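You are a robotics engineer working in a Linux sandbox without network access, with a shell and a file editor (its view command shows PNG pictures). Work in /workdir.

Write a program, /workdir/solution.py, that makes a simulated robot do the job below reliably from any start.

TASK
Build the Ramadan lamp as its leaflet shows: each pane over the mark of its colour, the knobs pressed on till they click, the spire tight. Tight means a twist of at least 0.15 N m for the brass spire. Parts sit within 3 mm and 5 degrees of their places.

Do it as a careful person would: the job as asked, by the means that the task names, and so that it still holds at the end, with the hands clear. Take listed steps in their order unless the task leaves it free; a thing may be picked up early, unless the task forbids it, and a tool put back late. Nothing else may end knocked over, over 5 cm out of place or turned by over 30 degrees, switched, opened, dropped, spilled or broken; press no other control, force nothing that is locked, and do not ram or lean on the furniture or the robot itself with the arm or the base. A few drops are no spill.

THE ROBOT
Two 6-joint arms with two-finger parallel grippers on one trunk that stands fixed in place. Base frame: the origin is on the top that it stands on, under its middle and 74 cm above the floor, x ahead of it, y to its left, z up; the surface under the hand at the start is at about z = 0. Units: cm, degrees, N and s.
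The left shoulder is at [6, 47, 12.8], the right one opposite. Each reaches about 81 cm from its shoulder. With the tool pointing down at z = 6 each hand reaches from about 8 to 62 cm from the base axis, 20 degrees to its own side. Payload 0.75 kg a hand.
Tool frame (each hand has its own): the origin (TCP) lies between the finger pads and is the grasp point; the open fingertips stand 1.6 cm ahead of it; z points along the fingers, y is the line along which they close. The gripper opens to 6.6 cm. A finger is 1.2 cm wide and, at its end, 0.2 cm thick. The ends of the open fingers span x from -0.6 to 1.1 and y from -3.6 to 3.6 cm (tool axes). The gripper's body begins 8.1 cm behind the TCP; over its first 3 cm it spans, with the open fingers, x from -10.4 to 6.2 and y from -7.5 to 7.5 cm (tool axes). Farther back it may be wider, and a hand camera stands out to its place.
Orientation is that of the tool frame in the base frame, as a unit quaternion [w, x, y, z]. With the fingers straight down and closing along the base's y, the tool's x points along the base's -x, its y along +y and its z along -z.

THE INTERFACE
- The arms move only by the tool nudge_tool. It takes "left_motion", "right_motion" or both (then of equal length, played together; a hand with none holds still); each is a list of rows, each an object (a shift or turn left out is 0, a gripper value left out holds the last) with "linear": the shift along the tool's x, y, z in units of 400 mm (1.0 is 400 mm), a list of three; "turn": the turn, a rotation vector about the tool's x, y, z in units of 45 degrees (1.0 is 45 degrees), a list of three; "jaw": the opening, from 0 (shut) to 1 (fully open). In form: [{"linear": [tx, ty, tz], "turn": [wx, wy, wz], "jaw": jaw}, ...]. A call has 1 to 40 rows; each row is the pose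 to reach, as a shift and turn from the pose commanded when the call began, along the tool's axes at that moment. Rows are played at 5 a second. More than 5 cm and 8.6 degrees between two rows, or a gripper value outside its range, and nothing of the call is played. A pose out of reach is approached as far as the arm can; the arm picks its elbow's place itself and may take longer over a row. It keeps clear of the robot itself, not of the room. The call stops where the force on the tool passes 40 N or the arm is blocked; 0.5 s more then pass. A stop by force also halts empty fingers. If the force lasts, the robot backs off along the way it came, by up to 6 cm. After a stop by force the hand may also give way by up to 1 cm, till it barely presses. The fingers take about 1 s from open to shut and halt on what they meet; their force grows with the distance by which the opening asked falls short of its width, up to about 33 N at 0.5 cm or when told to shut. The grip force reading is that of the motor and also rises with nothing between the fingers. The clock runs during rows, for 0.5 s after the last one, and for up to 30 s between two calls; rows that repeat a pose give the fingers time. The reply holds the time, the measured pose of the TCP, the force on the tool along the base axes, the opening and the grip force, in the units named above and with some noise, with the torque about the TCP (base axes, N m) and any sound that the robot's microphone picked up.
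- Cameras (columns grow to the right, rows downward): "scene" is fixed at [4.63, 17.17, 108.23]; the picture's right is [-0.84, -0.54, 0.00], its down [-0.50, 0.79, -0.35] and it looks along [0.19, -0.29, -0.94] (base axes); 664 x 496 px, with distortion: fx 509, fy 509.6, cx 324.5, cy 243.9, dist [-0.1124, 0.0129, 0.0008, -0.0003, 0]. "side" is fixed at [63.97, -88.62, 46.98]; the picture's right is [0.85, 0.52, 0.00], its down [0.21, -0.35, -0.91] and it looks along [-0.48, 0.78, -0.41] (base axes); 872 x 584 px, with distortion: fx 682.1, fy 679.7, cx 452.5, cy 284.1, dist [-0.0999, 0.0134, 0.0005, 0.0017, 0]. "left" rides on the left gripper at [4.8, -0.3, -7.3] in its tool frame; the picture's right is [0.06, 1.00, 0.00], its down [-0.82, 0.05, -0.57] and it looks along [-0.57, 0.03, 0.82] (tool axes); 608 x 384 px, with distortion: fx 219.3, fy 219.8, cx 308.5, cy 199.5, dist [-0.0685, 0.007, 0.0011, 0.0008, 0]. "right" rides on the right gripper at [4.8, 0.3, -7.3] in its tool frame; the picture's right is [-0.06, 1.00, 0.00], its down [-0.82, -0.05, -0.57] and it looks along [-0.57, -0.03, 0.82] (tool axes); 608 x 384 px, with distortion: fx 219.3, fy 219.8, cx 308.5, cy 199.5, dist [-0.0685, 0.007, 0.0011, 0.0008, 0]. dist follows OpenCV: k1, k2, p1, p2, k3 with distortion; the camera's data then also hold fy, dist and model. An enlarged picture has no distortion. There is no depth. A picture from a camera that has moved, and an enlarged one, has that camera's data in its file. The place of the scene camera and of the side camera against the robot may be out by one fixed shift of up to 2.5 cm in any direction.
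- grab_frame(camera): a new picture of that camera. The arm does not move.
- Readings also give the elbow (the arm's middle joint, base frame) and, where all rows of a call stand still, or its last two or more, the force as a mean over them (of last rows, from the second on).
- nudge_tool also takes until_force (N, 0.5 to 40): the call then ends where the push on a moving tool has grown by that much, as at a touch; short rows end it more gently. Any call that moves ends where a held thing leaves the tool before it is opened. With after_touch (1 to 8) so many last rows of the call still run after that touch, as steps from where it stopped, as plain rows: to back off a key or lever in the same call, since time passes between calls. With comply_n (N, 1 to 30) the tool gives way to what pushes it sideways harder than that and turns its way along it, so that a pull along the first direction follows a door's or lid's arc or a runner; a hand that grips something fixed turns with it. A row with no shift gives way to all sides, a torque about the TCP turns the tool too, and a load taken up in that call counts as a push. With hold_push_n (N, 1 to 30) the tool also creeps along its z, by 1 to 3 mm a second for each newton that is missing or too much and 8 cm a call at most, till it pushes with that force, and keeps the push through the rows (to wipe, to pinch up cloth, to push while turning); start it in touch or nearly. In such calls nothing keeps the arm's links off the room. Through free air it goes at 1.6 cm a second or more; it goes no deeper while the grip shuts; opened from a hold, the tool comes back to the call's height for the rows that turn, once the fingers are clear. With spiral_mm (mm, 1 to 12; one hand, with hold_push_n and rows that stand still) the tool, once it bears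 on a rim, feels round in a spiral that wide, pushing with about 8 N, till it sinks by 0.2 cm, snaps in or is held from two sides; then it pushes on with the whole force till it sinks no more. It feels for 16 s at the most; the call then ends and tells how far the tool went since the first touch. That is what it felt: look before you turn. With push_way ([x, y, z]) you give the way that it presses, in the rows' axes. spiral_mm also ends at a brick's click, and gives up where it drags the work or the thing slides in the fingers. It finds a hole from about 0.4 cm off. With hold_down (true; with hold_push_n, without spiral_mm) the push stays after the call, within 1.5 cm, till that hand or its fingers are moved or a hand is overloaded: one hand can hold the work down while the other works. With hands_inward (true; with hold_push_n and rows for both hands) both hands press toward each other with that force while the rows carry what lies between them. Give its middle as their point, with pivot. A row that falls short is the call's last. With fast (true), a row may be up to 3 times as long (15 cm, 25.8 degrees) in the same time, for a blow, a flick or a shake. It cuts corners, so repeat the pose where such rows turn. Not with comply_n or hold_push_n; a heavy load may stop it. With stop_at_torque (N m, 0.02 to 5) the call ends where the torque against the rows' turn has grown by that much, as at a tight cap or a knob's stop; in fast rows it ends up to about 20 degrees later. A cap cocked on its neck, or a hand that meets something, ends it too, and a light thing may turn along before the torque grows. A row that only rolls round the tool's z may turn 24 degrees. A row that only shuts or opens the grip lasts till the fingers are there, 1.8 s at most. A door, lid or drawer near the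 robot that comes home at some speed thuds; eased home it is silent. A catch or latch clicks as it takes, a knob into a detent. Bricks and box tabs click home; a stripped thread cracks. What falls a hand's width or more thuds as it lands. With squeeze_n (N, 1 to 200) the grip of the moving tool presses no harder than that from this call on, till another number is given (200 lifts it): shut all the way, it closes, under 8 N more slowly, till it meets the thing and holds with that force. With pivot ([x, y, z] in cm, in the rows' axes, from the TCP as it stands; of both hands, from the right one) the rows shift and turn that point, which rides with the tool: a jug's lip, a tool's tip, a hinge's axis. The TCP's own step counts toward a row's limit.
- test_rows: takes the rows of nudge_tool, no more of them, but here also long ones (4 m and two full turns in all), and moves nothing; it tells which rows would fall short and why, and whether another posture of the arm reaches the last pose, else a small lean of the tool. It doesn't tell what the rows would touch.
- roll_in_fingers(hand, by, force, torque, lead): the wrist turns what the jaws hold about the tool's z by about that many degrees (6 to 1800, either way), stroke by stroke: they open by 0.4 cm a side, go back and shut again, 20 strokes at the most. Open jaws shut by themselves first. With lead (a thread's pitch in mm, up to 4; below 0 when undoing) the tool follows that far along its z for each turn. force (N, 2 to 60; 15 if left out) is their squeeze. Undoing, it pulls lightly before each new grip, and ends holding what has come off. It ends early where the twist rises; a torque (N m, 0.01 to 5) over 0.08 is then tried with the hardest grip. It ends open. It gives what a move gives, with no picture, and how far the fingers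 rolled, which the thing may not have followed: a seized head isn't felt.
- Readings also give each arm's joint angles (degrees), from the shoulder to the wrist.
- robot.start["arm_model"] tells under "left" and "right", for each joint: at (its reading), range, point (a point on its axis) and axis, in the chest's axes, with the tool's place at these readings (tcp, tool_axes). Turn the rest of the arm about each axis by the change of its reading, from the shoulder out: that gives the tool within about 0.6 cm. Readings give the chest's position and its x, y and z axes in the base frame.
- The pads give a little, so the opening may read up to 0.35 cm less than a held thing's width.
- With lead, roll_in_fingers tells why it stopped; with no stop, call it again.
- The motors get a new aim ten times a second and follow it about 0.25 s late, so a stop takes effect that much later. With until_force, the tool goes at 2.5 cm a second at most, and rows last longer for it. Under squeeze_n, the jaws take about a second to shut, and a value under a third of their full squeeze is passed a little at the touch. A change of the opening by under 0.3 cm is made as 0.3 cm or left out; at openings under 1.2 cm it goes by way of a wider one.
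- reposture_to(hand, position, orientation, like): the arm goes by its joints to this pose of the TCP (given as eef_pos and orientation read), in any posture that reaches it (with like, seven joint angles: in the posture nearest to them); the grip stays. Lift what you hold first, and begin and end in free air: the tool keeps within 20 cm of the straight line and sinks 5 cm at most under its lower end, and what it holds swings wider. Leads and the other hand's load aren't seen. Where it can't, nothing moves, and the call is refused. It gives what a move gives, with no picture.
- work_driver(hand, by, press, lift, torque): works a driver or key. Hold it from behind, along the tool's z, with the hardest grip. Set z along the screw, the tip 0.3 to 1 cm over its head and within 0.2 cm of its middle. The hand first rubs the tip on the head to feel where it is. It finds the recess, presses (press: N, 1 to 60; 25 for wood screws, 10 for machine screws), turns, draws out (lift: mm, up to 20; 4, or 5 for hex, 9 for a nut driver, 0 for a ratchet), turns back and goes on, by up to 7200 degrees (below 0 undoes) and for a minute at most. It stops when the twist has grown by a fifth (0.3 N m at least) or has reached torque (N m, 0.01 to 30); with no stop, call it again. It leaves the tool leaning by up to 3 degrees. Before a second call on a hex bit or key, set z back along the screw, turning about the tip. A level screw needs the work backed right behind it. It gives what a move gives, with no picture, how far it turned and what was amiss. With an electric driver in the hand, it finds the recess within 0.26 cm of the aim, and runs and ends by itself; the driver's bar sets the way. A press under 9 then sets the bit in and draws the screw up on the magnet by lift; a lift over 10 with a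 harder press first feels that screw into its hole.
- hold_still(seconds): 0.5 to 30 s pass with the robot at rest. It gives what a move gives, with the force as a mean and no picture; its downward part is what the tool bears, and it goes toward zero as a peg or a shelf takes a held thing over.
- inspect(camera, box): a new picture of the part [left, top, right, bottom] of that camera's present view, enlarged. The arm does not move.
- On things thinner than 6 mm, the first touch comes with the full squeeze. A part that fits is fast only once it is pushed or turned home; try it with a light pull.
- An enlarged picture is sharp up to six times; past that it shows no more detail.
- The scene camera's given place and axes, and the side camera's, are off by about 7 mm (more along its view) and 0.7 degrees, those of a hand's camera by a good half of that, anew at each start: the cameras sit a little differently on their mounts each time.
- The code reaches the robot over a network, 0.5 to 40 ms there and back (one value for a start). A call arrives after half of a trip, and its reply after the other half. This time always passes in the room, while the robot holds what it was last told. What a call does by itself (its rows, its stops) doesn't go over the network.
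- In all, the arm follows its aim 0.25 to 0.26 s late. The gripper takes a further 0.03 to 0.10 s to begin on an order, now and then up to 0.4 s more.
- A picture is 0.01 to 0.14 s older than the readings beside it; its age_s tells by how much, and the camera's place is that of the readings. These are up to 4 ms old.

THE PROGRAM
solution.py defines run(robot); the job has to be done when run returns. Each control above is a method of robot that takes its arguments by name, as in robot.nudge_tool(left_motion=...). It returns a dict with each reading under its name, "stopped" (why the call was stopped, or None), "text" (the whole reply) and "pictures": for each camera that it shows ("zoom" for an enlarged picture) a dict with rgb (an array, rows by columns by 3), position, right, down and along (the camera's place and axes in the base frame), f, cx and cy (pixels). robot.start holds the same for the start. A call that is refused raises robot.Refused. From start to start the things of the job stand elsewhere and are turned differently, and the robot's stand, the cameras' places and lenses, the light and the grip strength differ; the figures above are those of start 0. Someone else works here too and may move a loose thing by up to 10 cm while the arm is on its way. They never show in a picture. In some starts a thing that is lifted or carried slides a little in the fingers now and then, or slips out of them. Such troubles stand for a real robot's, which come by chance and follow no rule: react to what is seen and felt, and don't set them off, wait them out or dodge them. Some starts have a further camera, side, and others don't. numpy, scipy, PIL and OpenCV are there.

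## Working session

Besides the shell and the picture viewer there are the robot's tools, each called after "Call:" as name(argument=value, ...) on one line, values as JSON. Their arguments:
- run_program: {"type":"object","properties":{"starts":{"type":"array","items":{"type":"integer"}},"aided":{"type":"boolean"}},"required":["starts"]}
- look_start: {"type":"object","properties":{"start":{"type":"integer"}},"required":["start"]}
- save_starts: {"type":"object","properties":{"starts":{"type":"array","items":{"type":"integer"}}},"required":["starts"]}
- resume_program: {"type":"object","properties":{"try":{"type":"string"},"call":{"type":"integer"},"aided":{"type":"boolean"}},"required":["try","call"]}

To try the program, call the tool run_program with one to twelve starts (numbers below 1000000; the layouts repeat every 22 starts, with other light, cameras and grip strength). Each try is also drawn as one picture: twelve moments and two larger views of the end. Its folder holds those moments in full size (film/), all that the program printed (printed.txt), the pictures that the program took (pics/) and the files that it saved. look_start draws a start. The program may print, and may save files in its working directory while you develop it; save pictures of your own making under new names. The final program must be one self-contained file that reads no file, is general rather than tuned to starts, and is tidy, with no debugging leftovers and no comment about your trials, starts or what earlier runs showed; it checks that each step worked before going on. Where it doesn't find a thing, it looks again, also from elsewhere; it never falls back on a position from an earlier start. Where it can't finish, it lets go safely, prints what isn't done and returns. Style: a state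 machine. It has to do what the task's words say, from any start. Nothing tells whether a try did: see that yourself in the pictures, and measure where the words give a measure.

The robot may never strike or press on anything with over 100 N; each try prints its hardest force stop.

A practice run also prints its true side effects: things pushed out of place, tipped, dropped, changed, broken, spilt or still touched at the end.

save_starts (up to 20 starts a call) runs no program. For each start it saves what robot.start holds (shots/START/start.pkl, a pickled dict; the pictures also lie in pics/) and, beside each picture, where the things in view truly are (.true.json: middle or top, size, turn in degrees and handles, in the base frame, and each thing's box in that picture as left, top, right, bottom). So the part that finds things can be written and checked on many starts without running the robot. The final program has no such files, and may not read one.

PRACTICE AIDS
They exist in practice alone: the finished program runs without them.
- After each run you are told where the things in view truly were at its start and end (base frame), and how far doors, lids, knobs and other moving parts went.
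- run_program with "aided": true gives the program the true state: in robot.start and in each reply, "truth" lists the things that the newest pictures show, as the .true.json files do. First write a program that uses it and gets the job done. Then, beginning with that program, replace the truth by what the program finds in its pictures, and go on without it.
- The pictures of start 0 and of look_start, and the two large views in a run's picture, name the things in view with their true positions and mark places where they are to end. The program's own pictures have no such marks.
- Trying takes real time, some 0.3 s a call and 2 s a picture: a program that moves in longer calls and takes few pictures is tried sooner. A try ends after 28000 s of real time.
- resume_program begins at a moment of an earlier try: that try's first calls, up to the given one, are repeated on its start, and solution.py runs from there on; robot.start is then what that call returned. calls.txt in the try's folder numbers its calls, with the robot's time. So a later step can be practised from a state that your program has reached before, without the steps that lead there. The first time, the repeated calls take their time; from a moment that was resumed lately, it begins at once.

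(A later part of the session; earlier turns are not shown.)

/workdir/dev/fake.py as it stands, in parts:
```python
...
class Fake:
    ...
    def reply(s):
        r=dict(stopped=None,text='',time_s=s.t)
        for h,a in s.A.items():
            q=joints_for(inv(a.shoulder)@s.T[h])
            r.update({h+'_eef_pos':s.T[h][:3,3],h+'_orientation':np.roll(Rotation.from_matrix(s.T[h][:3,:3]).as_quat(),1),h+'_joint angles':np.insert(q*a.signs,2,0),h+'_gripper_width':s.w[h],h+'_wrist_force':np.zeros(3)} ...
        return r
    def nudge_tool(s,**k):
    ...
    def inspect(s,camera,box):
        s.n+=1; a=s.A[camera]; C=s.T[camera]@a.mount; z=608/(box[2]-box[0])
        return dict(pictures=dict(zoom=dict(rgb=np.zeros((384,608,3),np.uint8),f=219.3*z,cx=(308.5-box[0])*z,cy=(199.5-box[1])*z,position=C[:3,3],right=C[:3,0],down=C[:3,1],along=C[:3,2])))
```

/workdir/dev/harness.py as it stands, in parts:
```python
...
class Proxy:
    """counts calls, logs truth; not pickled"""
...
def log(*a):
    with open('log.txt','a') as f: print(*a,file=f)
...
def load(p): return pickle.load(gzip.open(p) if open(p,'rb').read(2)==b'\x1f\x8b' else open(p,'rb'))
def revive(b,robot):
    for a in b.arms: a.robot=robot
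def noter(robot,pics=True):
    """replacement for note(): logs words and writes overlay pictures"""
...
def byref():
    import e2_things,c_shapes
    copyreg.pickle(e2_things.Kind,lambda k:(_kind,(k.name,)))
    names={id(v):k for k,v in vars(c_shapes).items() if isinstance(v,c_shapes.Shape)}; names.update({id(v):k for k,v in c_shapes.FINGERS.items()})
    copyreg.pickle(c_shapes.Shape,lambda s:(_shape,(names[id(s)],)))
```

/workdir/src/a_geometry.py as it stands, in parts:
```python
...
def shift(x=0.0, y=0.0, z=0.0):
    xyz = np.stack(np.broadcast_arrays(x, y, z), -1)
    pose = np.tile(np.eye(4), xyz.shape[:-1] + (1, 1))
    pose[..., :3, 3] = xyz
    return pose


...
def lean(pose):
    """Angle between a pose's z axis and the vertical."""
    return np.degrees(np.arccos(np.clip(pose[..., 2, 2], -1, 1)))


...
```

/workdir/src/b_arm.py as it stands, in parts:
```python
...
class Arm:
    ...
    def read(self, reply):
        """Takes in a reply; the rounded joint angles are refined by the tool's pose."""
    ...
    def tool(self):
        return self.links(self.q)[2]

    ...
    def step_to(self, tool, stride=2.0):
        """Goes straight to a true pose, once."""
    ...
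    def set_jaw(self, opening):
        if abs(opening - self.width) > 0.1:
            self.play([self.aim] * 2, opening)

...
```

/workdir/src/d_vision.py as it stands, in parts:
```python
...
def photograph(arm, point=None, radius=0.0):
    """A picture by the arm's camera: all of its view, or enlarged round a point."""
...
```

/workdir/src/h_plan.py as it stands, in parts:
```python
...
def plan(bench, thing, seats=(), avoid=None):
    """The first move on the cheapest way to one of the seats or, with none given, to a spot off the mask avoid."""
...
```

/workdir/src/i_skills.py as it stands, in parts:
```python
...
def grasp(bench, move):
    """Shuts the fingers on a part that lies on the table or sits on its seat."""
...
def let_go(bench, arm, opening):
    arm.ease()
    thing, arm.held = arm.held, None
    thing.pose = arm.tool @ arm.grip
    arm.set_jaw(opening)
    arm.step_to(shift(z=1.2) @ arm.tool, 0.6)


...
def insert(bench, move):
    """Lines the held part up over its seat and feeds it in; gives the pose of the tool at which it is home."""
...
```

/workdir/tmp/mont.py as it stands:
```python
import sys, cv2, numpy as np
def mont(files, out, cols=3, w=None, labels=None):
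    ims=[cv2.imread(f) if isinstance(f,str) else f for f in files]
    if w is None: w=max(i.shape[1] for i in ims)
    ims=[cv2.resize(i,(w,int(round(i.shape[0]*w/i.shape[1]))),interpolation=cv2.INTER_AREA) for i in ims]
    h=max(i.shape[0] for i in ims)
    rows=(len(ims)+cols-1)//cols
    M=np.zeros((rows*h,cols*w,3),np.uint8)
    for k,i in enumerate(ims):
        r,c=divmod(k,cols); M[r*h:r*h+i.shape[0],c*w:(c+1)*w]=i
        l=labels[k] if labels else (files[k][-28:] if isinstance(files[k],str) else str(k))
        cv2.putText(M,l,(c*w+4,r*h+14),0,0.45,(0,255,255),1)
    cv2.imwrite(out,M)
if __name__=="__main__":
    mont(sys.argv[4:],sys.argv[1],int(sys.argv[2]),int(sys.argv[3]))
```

```bash
cd /workdir; cat runs/025_start0/log.txt | cut -c1-230 | grep -v -e ' state ' -e ' width '
```

```text
809 965s locate knob 0.79 0.74 [ 12.   -35.84   0.65] 90
809 965s move right 30 30 [  5.4  -27.4    0.65]
812 972s locate knob 0.71 0.87 [ 12.03 -35.8    0.66] 90
824 981s at grip 0.1 [0.06 0.02 0.09] [ 2.   2.2 10.1]
838 996s put 0.02 [ 2.3 -5.9 24.7]
845 1005s locate knob 0.82 0.82 [  4.2  -27.17   0.63] 90
845 1005s move right 30 60 seat
849 1014s locate knob 0.85 0.83 [  4.12 -27.17   0.65] 90
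863 1025s at grip 0.08 [-0.01  0.05  0.1 ] [ 0.8 -0.3  9.3]
870 1038s sight knob [-0.12 -0.02  0.11 -0.   -4.71 -0.04] base [-0.05 -0.05  0.  ] [ 0. -0.  0.] 0.82/115 0.68/71 0.84/137
877 1045s sight knob [ 0.08 -0.04  0.14  0.08 -0.85 -0.11] base [-0.01  0.    0.01] [-0.03 -0.06  0.06] 0.80/114 0.83/151 0.80/92 0.83/169 0.65/193 0.85/634
884 1052s over [0.02 0.   0.92] [-0.1 -0.1  1.8]
892 1057s in 0.21 0.79 [0.01 0.06 0.51] [-1.5 -5.2  8.7]
896 1060s home -0.12 0.76 [ 0.01  0.11 -0.12] [-2.5 -9.  14.5]
897 1061s press 0.59 [ -3.4 -10.4  15.1]
898 1062s press 0.59 [ -3.3 -10.6  15.2]
899 1062s press 0.6 [ -4.  -11.6  16.1]
900 1063s press 0.59 [ -4.9 -11.6  17.2]
901 1064s press 0.59 [ -3.9 -10.6  17.6]
902 1064s press 0.59 [ -5.3 -11.8  19.5]
903 1065s press 0.58 [ -4.8 -11.7  19.8]
904 1066s press 0.6 [ -4.  -12.4  20.4]
905 1067s press 0.59 [ -6.  -13.9  21.6]
906 1067s press 0.57 [ -5.5 -13.1  22.7]
907 1068s press 0.53 [ -5.  -12.7  22.3]
908 1069s press 0.52 [ -4.8 -14.   22.5]
909 1070s press 0.52 [ -4.6 -14.5  24.2]
910 1070s press 0.42 [ -4.8 -12.4  26.3]
911 1071s press 0.42 [ -5.  -14.3  26.2]
912 1072s press 0.42 [ -5.9 -13.8  26.3]
920 1077s sight knob [ 0.02  0.08  0.17 -0.6   0.25 -5.73] base [-0.01  0.1   0.  ] [-0.   -0.08  0.02] 0.80/196 0.80/188 0.95/94 0.83/110 0.80/210 0.83/631
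920 1077s seated [ 0.01 -0.01  0.16] 0.7 0.8
920 1077s SETBACK the knob is not fast
926 1090s sight knob [-0.    0.07 -0.   -0.17 -0.11  0.14] base [ 0.07  0.1  -0.02] [0. 0. 0.] 0.83/166 0.83/75 0.70/283
941 1102s at grip 0.02 [ 0.01  0.25 -0.05] [-4.4  5.6 -1.9]
943 1104s press 0.6 [-2.   3.2  0.6]
944 1105s press 0.6 [-2.4  3.9  3. ]
945 1106s press 0.56 [-1.6  2.1 10. ]
946 1107s press 0.53 [-2.   1.4 13.6]
947 1107s press 0.53 [-2.8  2.8 15.6]
948 1108s press 0.52 [-2.1  4.1 16.4]
949 1109s press 0.52 [-3.3  4.9 17.7]
950 1109s press 0.49 [-2.2  3.5 18.4]
951 1110s press 0.39 [-1.8  4.2 19.1]
952 1111s press 0.36 [-2.4  4.  22.9]
953 1112s press 0.37 [-2.5  4.1 24.4]
954 1112s press 0.37 [-3.5  5.7 28.6]
955 1113s press 0.36 [-4.2  6.1 29.8]
956 1114s press 0.36 [-3.3  7.7 33.4]
964 1119s sight knob [ 0.15  0.02  0.   -0.06 -0.25 -0.53] base [0.11 0.08 0.01] [-0.05 -0.15  0.16] 0.77/165 0.00/0 0.85/82 0.69/302 0.92/538 0.89/592
964 1119s seated [ 0.03 -0.02 -0.01] 0.2 0.77
964 1119s SETBACK the knob is not fast
967 1123s sight knob [ 0.04  0.11 -0.01 -0.2   0.49  0.59] base [ 0.1   0.05 -0.02] [0. 0. 0.] 0.77/172 0.85/74 0.70/295
981 1133s at grip -0.02 [ 0.04 -0.07 -0.  ] [ 0.1 -0.2  2.7]
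983 1135s press 0.58 [ 1.4  0.4 11.2]
984 1136s press 0.58 [-0.4  2.4 14.7]
985 1137s press 0.58 [-0.7  2.1 14.6]
986 1138s press 0.57 [-1.5  2.6 15.5]
987 1138s press 0.57 [-3.2  4.4 18.5]
988 1139s press 0.57 [-2.6  4.7 19.4]
989 1140s press 0.49 [-3.7  4.8 19.6]
990 1140s press 0.48 [-2.4  7.8 22.7]
991 1141s press 0.48 [-4.4  8.3 25.6]
992 1142s press 0.47 [-2.8  8.5 27.6]
993 1143s press 0.47 [-4.6  9.5 29.9]
994 1143s press 0.47 [-5.4 12.9 33.9]
1002 1148s sight knob [ 0.08 -0.03  0.02  0.52  0.25  0.22] base [0.08 0.02 0.03] [-0.01 -0.12  0.16] 0.74/172 0.00/0 0.79/78 0.67/292 0.91/535 0.90/592
1002 1148s seated [ 0.   -0.03 -0.01] 0.6 0.74
1002 1148s SETBACK the knob is not fast
1005 1151s sight knob [ 0.02  0.1   0.01 -0.05  0.4  -0.68] base [ 0.08  0.07 -0.03] [ 0.  0. -0.] 0.77/173 0.87/74 0.66/286
1021 1164s at grip -0.02 [-0.02 -0.01 -0.02] [-2.6  5.4 -1.6]
1023 1165s press 0.59 [ 0.7 -1.2  7.3]
1024 1166s press 0.59 [-0.8  1.6 12.5]
1025 1167s press 0.59 [-1.7  2.6 13.3]
1026 1168s press 0.57 [-2.2  3.  13.8]
1027 1168s press 0.58 [-2.   2.3 16. ]
1028 1169s press 0.56 [-1.4  2.9 17.2]
1029 1170s press 0.5 [-3.1  4.8 19.9]
1030 1170s press 0.47 [-2.8  6.  21.4]
1031 1171s press 0.42 [-3.8  5.3 23.5]
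1032 1172s press 0.4 [-4.7  7.6 26.2]
1033 1173s press 0.39 [-5.8  8.6 28.8]
1034 1173s press 0.39 [-6.2 10.6 30.6]
1035 1174s press 0.39 [-6.3 11.4 33.9]
1043 1179s sight knob [ 0.07 -0.01  0.04  0.49  0.15 -0.05] base [0.07 0.02 0.04] [ 0.03 -0.15  0.13] 0.76/172 0.00/0 0.74/84 0.70/297 0.91/537 0.90/590
1043 1179s seated [-0.01 -0.01  0.  ] 0.6 0.76
1043 1179s SETBACK the knob is not fast
1046 1181s sight knob [ 0.05  0.1   0.   -0.1   0.56 -0.66] base [0.1  0.05 0.07] [0. 0. 0.] 0.75/173 0.87/71 0.69/294
1060 1192s at grip -0.01 [ 0.09 -0.15  0.01] [ 3.6 -6.5  0.7]
1062 1194s press 0.58 [ 0.7 -0.1  3.4]
1063 1195s press 0.57 [0.3 0.9 8.4]
1064 1196s press 0.56 [-0.4  0.4 12.8]
1065 1197s press 0.55 [-0.3  1.9 13.9]
1066 1197s press 0.54 [-0.1  2.8 15.7]
1067 1198s press 0.54 [-2.6  4.6 17.3]
1068 1199s press 0.52 [-2.6  5.9 20.4]
1069 1199s press 0.48 [-1.9  6.  20.4]
1070 1200s press 0.4 [-1.3  3.9 19.7]
1071 1201s press 0.38 [-3.6  6.2 24.6]
1072 1202s press 0.38 [-3.5  6.7 26.6]
1073 1202s press 0.38 [-5.   8.3 29.9]
1074 1203s press 0.39 [-4.   6.8 31.2]
1075 1204s press 0.37 [-4.6  9.9 35.5]
1083 1208s sight knob [ 0.11 -0.04  0.04  0.38  0.34 -0.1 ] base [ 0.12 -0.01  0.04] [-0.01 -0.14  0.13] 0.76/171 0.00/0 0.81/78 0.65/289 0.90/542 0.89/593
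1083 1208s seated [-0.01  0.   -0.  ] 0.5 0.76
1083 1208s SETBACK the knob is not fast
END cpu 29 MB 610
```

```bash
cd /workdir; ls runs/025_start0/pics | head -40 | tr '\n' ' '; ls runs/023_start0/pics | tr '\n' ' '; python tmp/mont.py tmp/a.png 1 2000 runs/025_start0/n0877.jpg runs/025_start0/n0920.jpg runs/025_start0/n1083.jpg
```

```text
1021_zoom.json 1021_zoom.png 1022_zoom.json 1022_zoom.png 1023_zoom.json 1023_zoom.png 1024_zoom.json 1024_zoom.png 1026_zoom.json 1026_zoom.png 1027_zoom.json 1027_zoom.png 1060_zoom.json 1060_zoom.png 1061_zoom.json 1061_zoom.png 1062_zoom.json 1062_zoom.png 1063_zoom.json 1063_zoom.png 1065_zoom.json 1065_zoom.png 1066_zoom.json 1066_zoom.png 1101_zoom.json 1101_zoom.png 1102_zoom.json 1102_zoom.png 1103_zoom.json 1103_zoom.png 1104_zoom.json 1104_zoom.png 1106_zoom.json 1106_zoom.png 1107_zoom.json 1107_zoom.png 1142_zoom.json 1142_zoom.png 1143_zoom.json 1143_zoom.png 758_zoom.json 758_zoom.png 761_zoom.json 761_zoom.png 794_zoom.json 794_zoom.png 800_zoom.json 800_zoom.png 832_zoom.json 832_zoom.png 833_zoom.json 833_zoom.png 834_zoom.json 834_zoom.png 835_zoom.json 835_zoom.png 857_zoom.json 857_zoom.png 866_zoom.json 866_zoom.png 869_zoom.json 869_zoom.png 899_zoom.json 899_zoom.png 904_zoom.json 904_zoom.png 
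```

View /workdir/tmp/a.png

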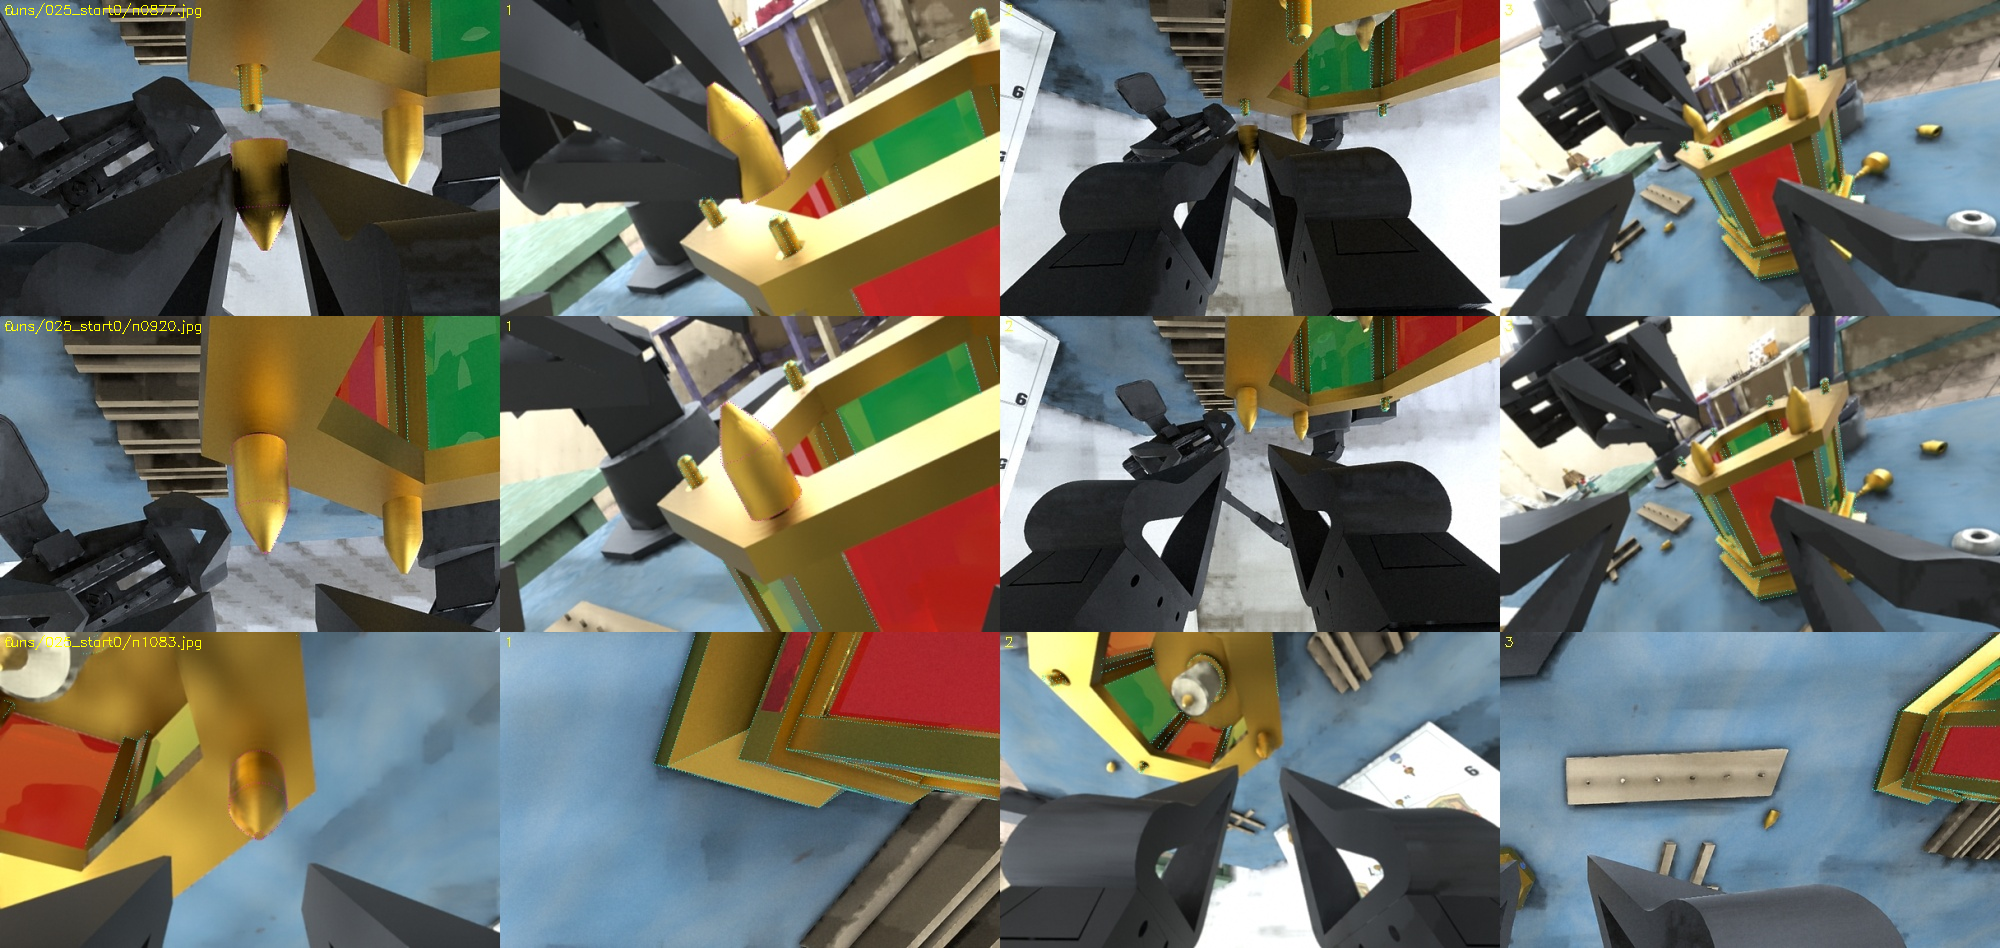

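```bash
cd /workdir; ls runs/025_start0/c*.pkl | tr '\n' ' '; grep width runs/025_start0/log.txt | tr '\n' ' '; cat > solution.py <<'E'
import sys; sys.path.insert(0,'/workdir/dev')
from drive import *
def run(robot):
    byref(); robot=Proxy(robot); robot.n=1083; a_geometry.LISTENERS.append(noter(robot))
    m=load('/workdir/runs/025_start0/c1083.pkl')[0]; b=m.bench; revive(b,robot); b.setbacks=0
    mv=plan(b,*m.task); a=mv.arm; log(a.side,180-lean(mv.origin@mv.grip.pose))
    def tr():
        photograph(a); log('   truth',[(t['centre'],t.get('size')) for t in robot.truth if 'knob' in t['name'] and t['centre'][2]>10] if isinstance(robot.truth,list) else str(robot.truth)[:300])
    grasp(b,mv); tr(); log(a.reply['text'])
    z0=a.tool[2,3]
    for F in (10,15,20,25,30):
        before=a.q
        a.read(robot.nudge_tool(**{a.side+'_motion':[{}]*15},hold_push_n=F)); log('push',F,round(a.tool[2,3]-z0,2),a.force,a.width); tr()
        if 'snap' in a.reply['text']: break
    log(a.reply['text'])
E
```

```text
runs/025_start0/c1002.pkl runs/025_start0/c1022.pkl runs/025_start0/c1043.pkl runs/025_start0/c1061.pkl runs/025_start0/c1083.pkl runs/025_start0/c806.pkl runs/025_start0/c827.pkl runs/025_start0/c842.pkl runs/025_start0/c866.pkl runs/025_start0/c896.pkl runs/025_start0/c920.pkl runs/025_start0/c942.pkl runs/025_start0/c964.pkl runs/025_start0/c982.pkl 825 983s width 1.18 864 1027s width 1.15 942 1104s width 1.12 982 1135s width 1.15 1022 1165s width 1.15 1061 1193s width 1.15 
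```

Call:
resume_program(try="025_start0", call=1083, aided=true)

```text
start 0: the program ran to its end; ended at 1250 s after 32 calls; force stops 0; side effects: fan collar is still touched; fan knob is still touched; picture: runs/026_start0/film.png
truly, at the start (base frame, cm): six-sided frame middle [29.8, 0.2, 7.3], turned -79.0 degrees; battery candle middle [42.9, 3.2, 4.3], turned 54.0 degrees; red pane middle [37.0, 36.1, 5.7], turned -6.0 degrees; green pane middle [35.6, 23.6, 5.7], turned -6.0 degrees; red pane middle [36.6, 32.0, 5.7], turned -6.0 degrees; green pane middle [35.2, 19.4, 5.7], turned -6.0 degrees; red pane middle [36.1, 27.8, 5.7], turned -6.0 degrees; green pane middle [34.7, 15.3, 5.7], turned -6.0 degrees; six-sided collar middle [42.2, -23.7, 1.7], turned -95.0 degrees; brass dome middle [38.5, -50.7, 5.9], turned 92.0 degrees; large blue bead middle [23.2, 35.8, 1.1], turned -105.0 degrees; small white bead middle [18.8, 19.7, 0.8], turned 31.0 degrees; corner knob middle [11.9, -35.8, 0.6], turned 147.0 degrees; corner knob middle [17.6, 4.9, 0.6], turned -168.0 degrees; corner knob middle [10.7, -19.2, 0.6], turned -5.0 degrees; corner knob middle [32.1, -12.6, 0.6], turned -102.0 degrees
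truly, at the end (base frame, cm): six-sided frame middle [23.1, 6.2, 7.3], turned -104.0 degrees; battery candle middle [23.1, 6.1, 7.9], turned 25.0 degrees; green pane middle [21.5, 11.5, 8.1], turned 16.0 degrees; red pane middle [17.6, 7.5, 8.1], turned -104.0 degrees; green pane middle [28.5, 4.8, 8.1], turned -104.0 degrees; red pane middle [24.5, 0.7, 8.1], turned -164.0 degrees; green pane middle [19.1, 2.2, 8.1], turned -44.0 degrees; six-sided collar middle [23.1, 6.2, 13.2], turned -104.0 degrees; brass dome middle [38.5, -50.7, 5.9], turned 92.0 degrees; large blue bead middle [23.2, 35.8, 1.1], turned -105.0 degrees; small white bead middle [18.8, 19.7, 0.8], turned 31.0 degrees; corner knob middle [29.3, 7.9, 14.9], turned -81.0 degrees; corner knob middle [4.1, 13.3, 0.6], turned 151.0 degrees; corner knob middle [10.7, -19.2, 0.6], turned -5.0 degrees; corner knob middle [32.1, -12.6, 0.6], turned -102.0 degrees; corner knob middle [24.6, 12.4, 14.9], turned -55.0 degrees
```

```bash
cd /workdir; cat runs/026_start0/log.txt | cut -c1-330 | grep -v -e '^right_' -e '^chest'
```

```text
left 0.0
1088 1219s sight knob [ 0.06  0.16 -0.01  0.46 -1.88 -0.4 ] base [ 0.2  -0.03 -0.05] [ 0. -0.  0.] 0.82/165 0.84/70 0.67/266
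1103 1231s at grip -0.01 [-0.19 -0.02 -0.03] [-2.3  3.7 -0.4]
1104 1232s width 1.15
   truth [([29.3, 7.9, 14.9], [1.3, 1.3, 2.4])]
time_s: 1232.7
left_eef_pos: [29.29, 7.69, 15.39]
left_orientation: [0.018, 0.495, 0.869, 0.008]
left_wrist_force: [-0.4, 3.4, 0.4]
left_mean force: [-1.16, 2.27, -0.42]
left_wrist_torque: [-0.09, -0.11, -0.01]
left_gripper_width: 1.15
left_gripper_force: 33.2
left_joint angles: [60.1, 19.2, 0.0, 78.1, -1.8, 81.5, 0.9]
left_elbow: [13.69, 33.61, 39.22]
left joints allow a turn about the tool's z of: [170.0, -170.0]
push 10 -0.02 [-2.6  2.4  9.9] 1.15
   truth [([29.3, 7.9, 14.9], [1.3, 1.3, 2.4])]
push 15 -0.03 [-2.9  3.8 19.2] 1.15
   truth [([29.3, 7.9, 14.9], [1.3, 1.3, 2.4])]
push 20 -0.24 [-3.3  5.2 23.7] 1.12
   truth [([29.3, 7.9, 14.9], [1.3, 1.3, 2.4])]
push 25 -0.25 [-4.5  6.8 26.1] 1.12
   truth [([29.3, 7.9, 14.9], [1.3, 1.3, 2.4])]
push 30 -0.25 [-4.5  7.8 30.5] 1.12
   truth [([29.3, 7.9, 14.9], [1.3, 1.3, 2.4])]
time_s: 1250.3
left_eef_pos: [29.41, 7.61, 15.14]
left_orientation: [0.035, 0.496, 0.867, -0.003]
left_wrist_force: [-4.5, 7.8, 30.5]
left_mean force: [-4.41, 7.89, 32.38]
left_wrist_torque: [0.47, 0.31, 0.01]
left_gripper_width: 1.12
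left_gripper_force: 33.2
left_joint angles: [60.1, 17.9, 0.0, 80.6, -1.8, 77.9, 0.8]
left_elbow: [13.4, 34.11, 39.49]
left joints allow a turn about the tool's z of: [170.0, -170.0]
```

```bash
cd /workdir; cat > solution.py <<'E'
import sys; sys.path.insert(0,'/workdir/dev')
from drive import *
def run(robot):
    byref(); robot=Proxy(robot); robot.n=1083; a_geometry.LISTENERS.append(noter(robot,0))
    m=load('/workdir/runs/025_start0/c1083.pkl')[0]; b=m.bench; revive(b,robot); b.setbacks=0
    mv=plan(b,*m.task); a=mv.arm
    def tr(w):
        photograph(a); log(w,round(a.tool[2,3],2),a.force,a.width,[t['centre'] for t in robot.truth if 'knob' in t['name'] and t['centre'][2]>10])
    tr('start'); log([t for t in robot.truth if 'knob' in t['name']][:1])
    grasp(b,mv); tr('gripped')
    a.set_jaw(2.6); tr('open')
    a.set_jaw(0); tr('shut')
    for k in range(8):
        a.step_to(shift(z=.2)@a.tool); tr('pull')
    a.set_jaw(2.6); tr('open')
E
```

```text
(no output)
```

Call:
resume_program(try="025_start0", call=1083, aided=true)

```text
start 0: the program ran to its end; ended at 1240 s after 42 calls; force stops 0; side effects: none; picture: runs/027_start0/film.png
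truly, at the start (base frame, cm): six-sided frame middle [29.8, 0.2, 7.3], turned -79.0 degrees; battery candle middle [42.9, 3.2, 4.3], turned 54.0 degrees; red pane middle [37.0, 36.1, 5.7], turned -6.0 degrees; green pane middle [35.6, 23.6, 5.7], turned -6.0 degrees; red pane middle [36.6, 32.0, 5.7], turned -6.0 degrees; green pane middle [35.2, 19.4, 5.7], turned -6.0 degrees; red pane middle [36.1, 27.8, 5.7], turned -6.0 degrees; green pane middle [34.7, 15.3, 5.7], turned -6.0 degrees; six-sided collar middle [42.2, -23.7, 1.7], turned -95.0 degrees; brass dome middle [38.5, -50.7, 5.9], turned 92.0 degrees; large blue bead middle [23.2, 35.8, 1.1], turned -105.0 degrees; small white bead middle [18.8, 19.7, 0.8], turned 31.0 degrees; corner knob middle [11.9, -35.8, 0.6], turned 147.0 degrees; corner knob middle [17.6, 4.9, 0.6], turned -168.0 degrees; corner knob middle [10.7, -19.2, 0.6], turned -5.0 degrees; corner knob middle [32.1, -12.6, 0.6], turned -102.0 degrees
truly, at the end (base frame, cm): six-sided frame middle [23.0, 6.3, 7.3], turned -103.0 degrees; battery candle middle [23.0, 6.3, 7.9], turned 24.0 degrees; green pane middle [21.4, 11.6, 8.1], turned 16.0 degrees; red pane middle [17.5, 7.6, 8.1], turned -103.0 degrees; green pane middle [28.5, 4.9, 8.1], turned -103.0 degrees; red pane middle [24.6, 0.9, 8.1], turned -164.0 degrees; green pane middle [19.2, 2.2, 8.1], turned -43.0 degrees; six-sided collar middle [23.0, 6.3, 13.2], turned -104.0 degrees; brass dome middle [38.5, -50.7, 5.9], turned 92.0 degrees; large blue bead middle [23.2, 35.8, 1.1], turned -105.0 degrees; small white bead middle [18.8, 19.7, 0.8], turned 31.0 degrees; corner knob middle [29.2, 8.1, 14.9], turned -80.0 degrees; corner knob middle [4.1, 13.3, 0.6],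 turned 151.0 degrees; corner knob middle [10.7, -19.2, 0.6], turned -5.0 degrees; corner knob middle [32.1, -12.6, 0.6], turned -102.0 degrees; corner knob middle [24.5, 12.6, 14.9], turned -54.0 degrees
```

```bash
cd /workdir; cat runs/027_start0/log.txt | cut -c1-330
```

```text
start 19.19 [ 0.1 -0.5 -3.8] 2.62 [[29.3, 7.9, 14.9], [24.6, 12.4, 14.9]]
[{'name': 'corner knob', 'centre': [29.3, 7.9, 14.9], 'size': [1.3, 1.3, 2.4], 'yaw': -80.0, 'tilt': 0, 'foot_top_z': [13.7, 16.1]}]
1088 1218s sight knob [ 0.06  0.18 -0.01  0.12 -1.84 -0.65] base [ 0.22  0.03 -0.08] [-0. -0.  0.] 0.74/164 0.73/73 0.66/273
1101 1228s at grip 0.03 [-0.08  0.01  0.  ] [-0.1 -1.5  1.3]
1102 1230s width 1.15
gripped 15.73 [ 1.7 -2.4  4.2] 1.15 [[29.3, 7.9, 14.9], [24.6, 12.4, 14.9]]
open 15.74 [-2.1  3.5 -1.9] 2.66 [[29.3, 7.9, 14.9], [24.6, 12.4, 14.9]]
shut 15.75 [-2.2  3.5  0.8] 1.15 [[29.3, 7.9, 14.9], [24.6, 12.4, 14.9]]
pull 15.75 [-2.9  4.1 -7. ] 1.15 [[29.3, 7.9, 14.9], [24.6, 12.4, 14.9]]
pull 15.75 [-4.2  6.  -9.1] 1.15 [[29.3, 7.9, 14.9], [24.6, 12.4, 14.9]]
pull 15.75 [ -3.5   8.7 -10.4] 1.15 [[29.2, 8.0, 14.9], [24.6, 12.5, 14.9]]
pull 15.75 [ -3.7   7.9 -12.4] 1.15 [[29.2, 8.1, 15.0], [24.5, 12.5, 14.9]]
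pull 15.82 [ -4.3   8.8 -12.6] 1.15 [[29.1, 8.1, 15.0], [24.4, 12.6, 15.0]]
pull 15.96 [ -5.6   8.2 -15.4] 1.15 [[29.0, 8.1, 15.2], [24.3, 12.5, 15.1]]
pull 16.12 [ -5.7   9.  -17.6] 1.15 [[28.8, 8.0, 15.3], [24.1, 12.4, 15.2]]
pull 16.26 [ -5.7   8.9 -17.6] 1.15 [[28.7, 8.0, 15.4], [24.0, 12.4, 15.3]]
open 16.72 [-0.4  1.9 -2.6] 2.56 [[29.2, 8.1, 14.9], [24.5, 12.6, 14.9]]
```

```bash
cd /workdir; grep -c heard runs/025_start0/log.txt; cat > solution.py <<'E'
import sys; sys.path.insert(0,'/workdir/dev')
from drive import *
def run(robot):
    byref(); robot=Proxy(robot); robot.n=942; a_geometry.LISTENERS.append(noter(robot,0))
    m=load('/workdir/runs/025_start0/c942.pkl')[0]; b=m.bench; revive(b,robot); b.setbacks=0
    a=m.move.arm
    def tr(w):
        r=robot.inspect(camera=a.side,box=[0,0,608,384]); log(w,round(a.tool[2,3],2),a.force,a.width,[t['centre'] for t in robot.truth if 'knob' in t['name'] and t['centre'][2]>10],re.findall('heard.*',r['text']))
    tr('start')
    for k in range(14):
        a.step_to(shift(z=-.2)@a.tool,1.0); tr('push')
    a.lead=2.4; let_go(b,a,2.6); tr('open')
E
```

```text
0
```

Call:
resume_program(try="025_start0", call=942, aided=true)

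```text
start 0: the program ran to its end; ended at 1120 s after 33 calls; force stops 0; side effects: none; picture: runs/028_start0/film.png
truly, at the start (base frame, cm): six-sided frame middle [29.8, 0.2, 7.3], turned -79.0 degrees; battery candle middle [42.9, 3.2, 4.3], turned 54.0 degrees; red pane middle [37.0, 36.1, 5.7], turned -6.0 degrees; green pane middle [35.6, 23.6, 5.7], turned -6.0 degrees; red pane middle [36.6, 32.0, 5.7], turned -6.0 degrees; green pane middle [35.2, 19.4, 5.7], turned -6.0 degrees; red pane middle [36.1, 27.8, 5.7], turned -6.0 degrees; green pane middle [34.7, 15.3, 5.7], turned -6.0 degrees; six-sided collar middle [42.2, -23.7, 1.7], turned -95.0 degrees; brass dome middle [38.5, -50.7, 5.9], turned 92.0 degrees; large blue bead middle [23.2, 35.8, 1.1], turned -105.0 degrees; small white bead middle [18.8, 19.7, 0.8], turned 31.0 degrees; corner knob middle [11.9, -35.8, 0.6], turned 147.0 degrees; corner knob middle [17.6, 4.9, 0.6], turned -168.0 degrees; corner knob middle [10.7, -19.2, 0.6], turned -5.0 degrees; corner knob middle [32.1, -12.6, 0.6], turned -102.0 degrees
truly, at the end (base frame, cm): six-sided frame middle [23.0, 6.2, 7.3], turned -104.0 degrees; battery candle middle [23.0, 6.2, 7.9], turned 25.0 degrees; green pane middle [21.4, 11.5, 8.1], turned 16.0 degrees; red pane middle [17.5, 7.5, 8.1], turned -104.0 degrees; green pane middle [28.4, 4.9, 8.1], turned -104.0 degrees; red pane middle [24.5, 0.8, 8.1], turned -164.0 degrees; green pane middle [19.1, 2.2, 8.1], turned -44.0 degrees; six-sided collar middle [23.0, 6.2, 13.2], turned -104.0 degrees; brass dome middle [38.5, -50.7, 5.9], turned 92.0 degrees; large blue bead middle [23.2, 35.8, 1.1], turned -105.0 degrees; small white bead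 middle [18.8, 19.7, 0.8], turned 31.0 degrees; corner knob middle [29.2, 8.0, 14.9], turned -79.0 degrees; corner knob middle [4.1, 13.3, 0.6], turned 151.0 degrees; corner knob middle [10.7, -19.2, 0.6], turned -5.0 degrees; corner knob middle [32.1, -12.6, 0.6], turned -102.0 degrees; corner knob middle [24.5, 12.5, 14.9], turned -55.0 degrees
```

```bash
cd /workdir; cat runs/028_start0/log.txt | cut -c1-330
```

```text
start 15.64 [-2.7  5.9  0.7] 1.12 [[29.2, 8.0, 14.9]] []
push 15.63 [-0.6  2.2  3.3] 1.18 [[29.2, 8.0, 14.9]] []
push 15.63 [-1.1  0.1  7.3] 1.18 [[29.2, 8.0, 14.9]] []
push 15.63 [ 0.2  0.7 12. ] 1.18 [[29.2, 8.0, 14.9]] []
push 15.63 [-0.2 -0.1 13.3] 1.18 [[29.2, 8.0, 14.9]] []
push 15.62 [-1.   1.1 16.5] 1.18 [[29.2, 8.0, 14.9]] []
push 15.61 [-1.3  2.  16.9] 1.18 [[29.2, 8.0, 14.9]] []
push 15.61 [-2.5  2.2 18.5] 1.18 [[29.2, 8.0, 14.9]] []
push 15.57 [-2.4  4.  17.6] 1.18 [[29.2, 8.0, 14.9]] []
push 15.48 [-2.8  4.2 19.4] 1.15 [[29.2, 8.0, 14.9]] []
push 15.41 [-1.5  3.1 20.6] 1.12 [[29.2, 8.0, 14.9]] []
push 15.42 [-2.   2.7 23.8] 1.12 [[29.2, 8.0, 14.9]] []
push 15.41 [-2.1  3.4 28.6] 1.12 [[29.2, 8.0, 14.9]] []
push 15.41 [-2.   3.1 30.1] 1.12 [[29.2, 8.0, 14.9]] []
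push 15.41 [-2.3  3.4 32.9] 1.12 [[29.2, 8.0, 14.9]] []
open 16.92 [-0.1  0.1 -2.4] 2.62 [[29.2, 8.0, 14.9]] []
```

```bash
cd /workdir && wc -l src/*.py dev/*.py && cat solution.py
```

```text
   120 src/a_geometry.py
   205 src/b_arm.py
   127 src/c_shapes.py
   293 src/d_vision.py
   133 src/e2_things.py
   124 src/e_room.py
   262 src/f_bench.py
   113 src/g_survey.py
   160 src/h_plan.py
   225 src/i_skills.py
   213 src/j_machine.py
    24 dev/drive.py
   113 dev/edge.py
    28 dev/fake.py
    58 dev/harness.py
    41 dev/kin.py
    57 dev/shapes.py
    25 dev/show.py
    47 dev/simple.py
  2368 total
import sys; sys.path.insert(0,'/workdir/dev')
from drive import *
def run(robot):
    byref(); robot=Proxy(robot); robot.n=942; a_geometry.LISTENERS.append(noter(robot,0))
    m=load('/workdir/runs/025_start0/c942.pkl')[0]; b=m.bench; revive(b,robot); b.setbacks=0
    a=m.move.arm
    def tr(w):
        r=robot.inspect(camera=a.side,box=[0,0,608,384]); log(w,round(a.tool[2,3],2),a.force,a.width,[t['centre'] for t in robot.truth if 'knob' in t['name'] and t['centre'][2]>10],re.findall('heard.*',r['text']))
    tr('start')
    for k in range(14):
        a.step_to(shift(z=-.2)@a.tool,1.0); tr('push')
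    a.lead=2.4; let_go(b,a,2.6); tr('open')
```

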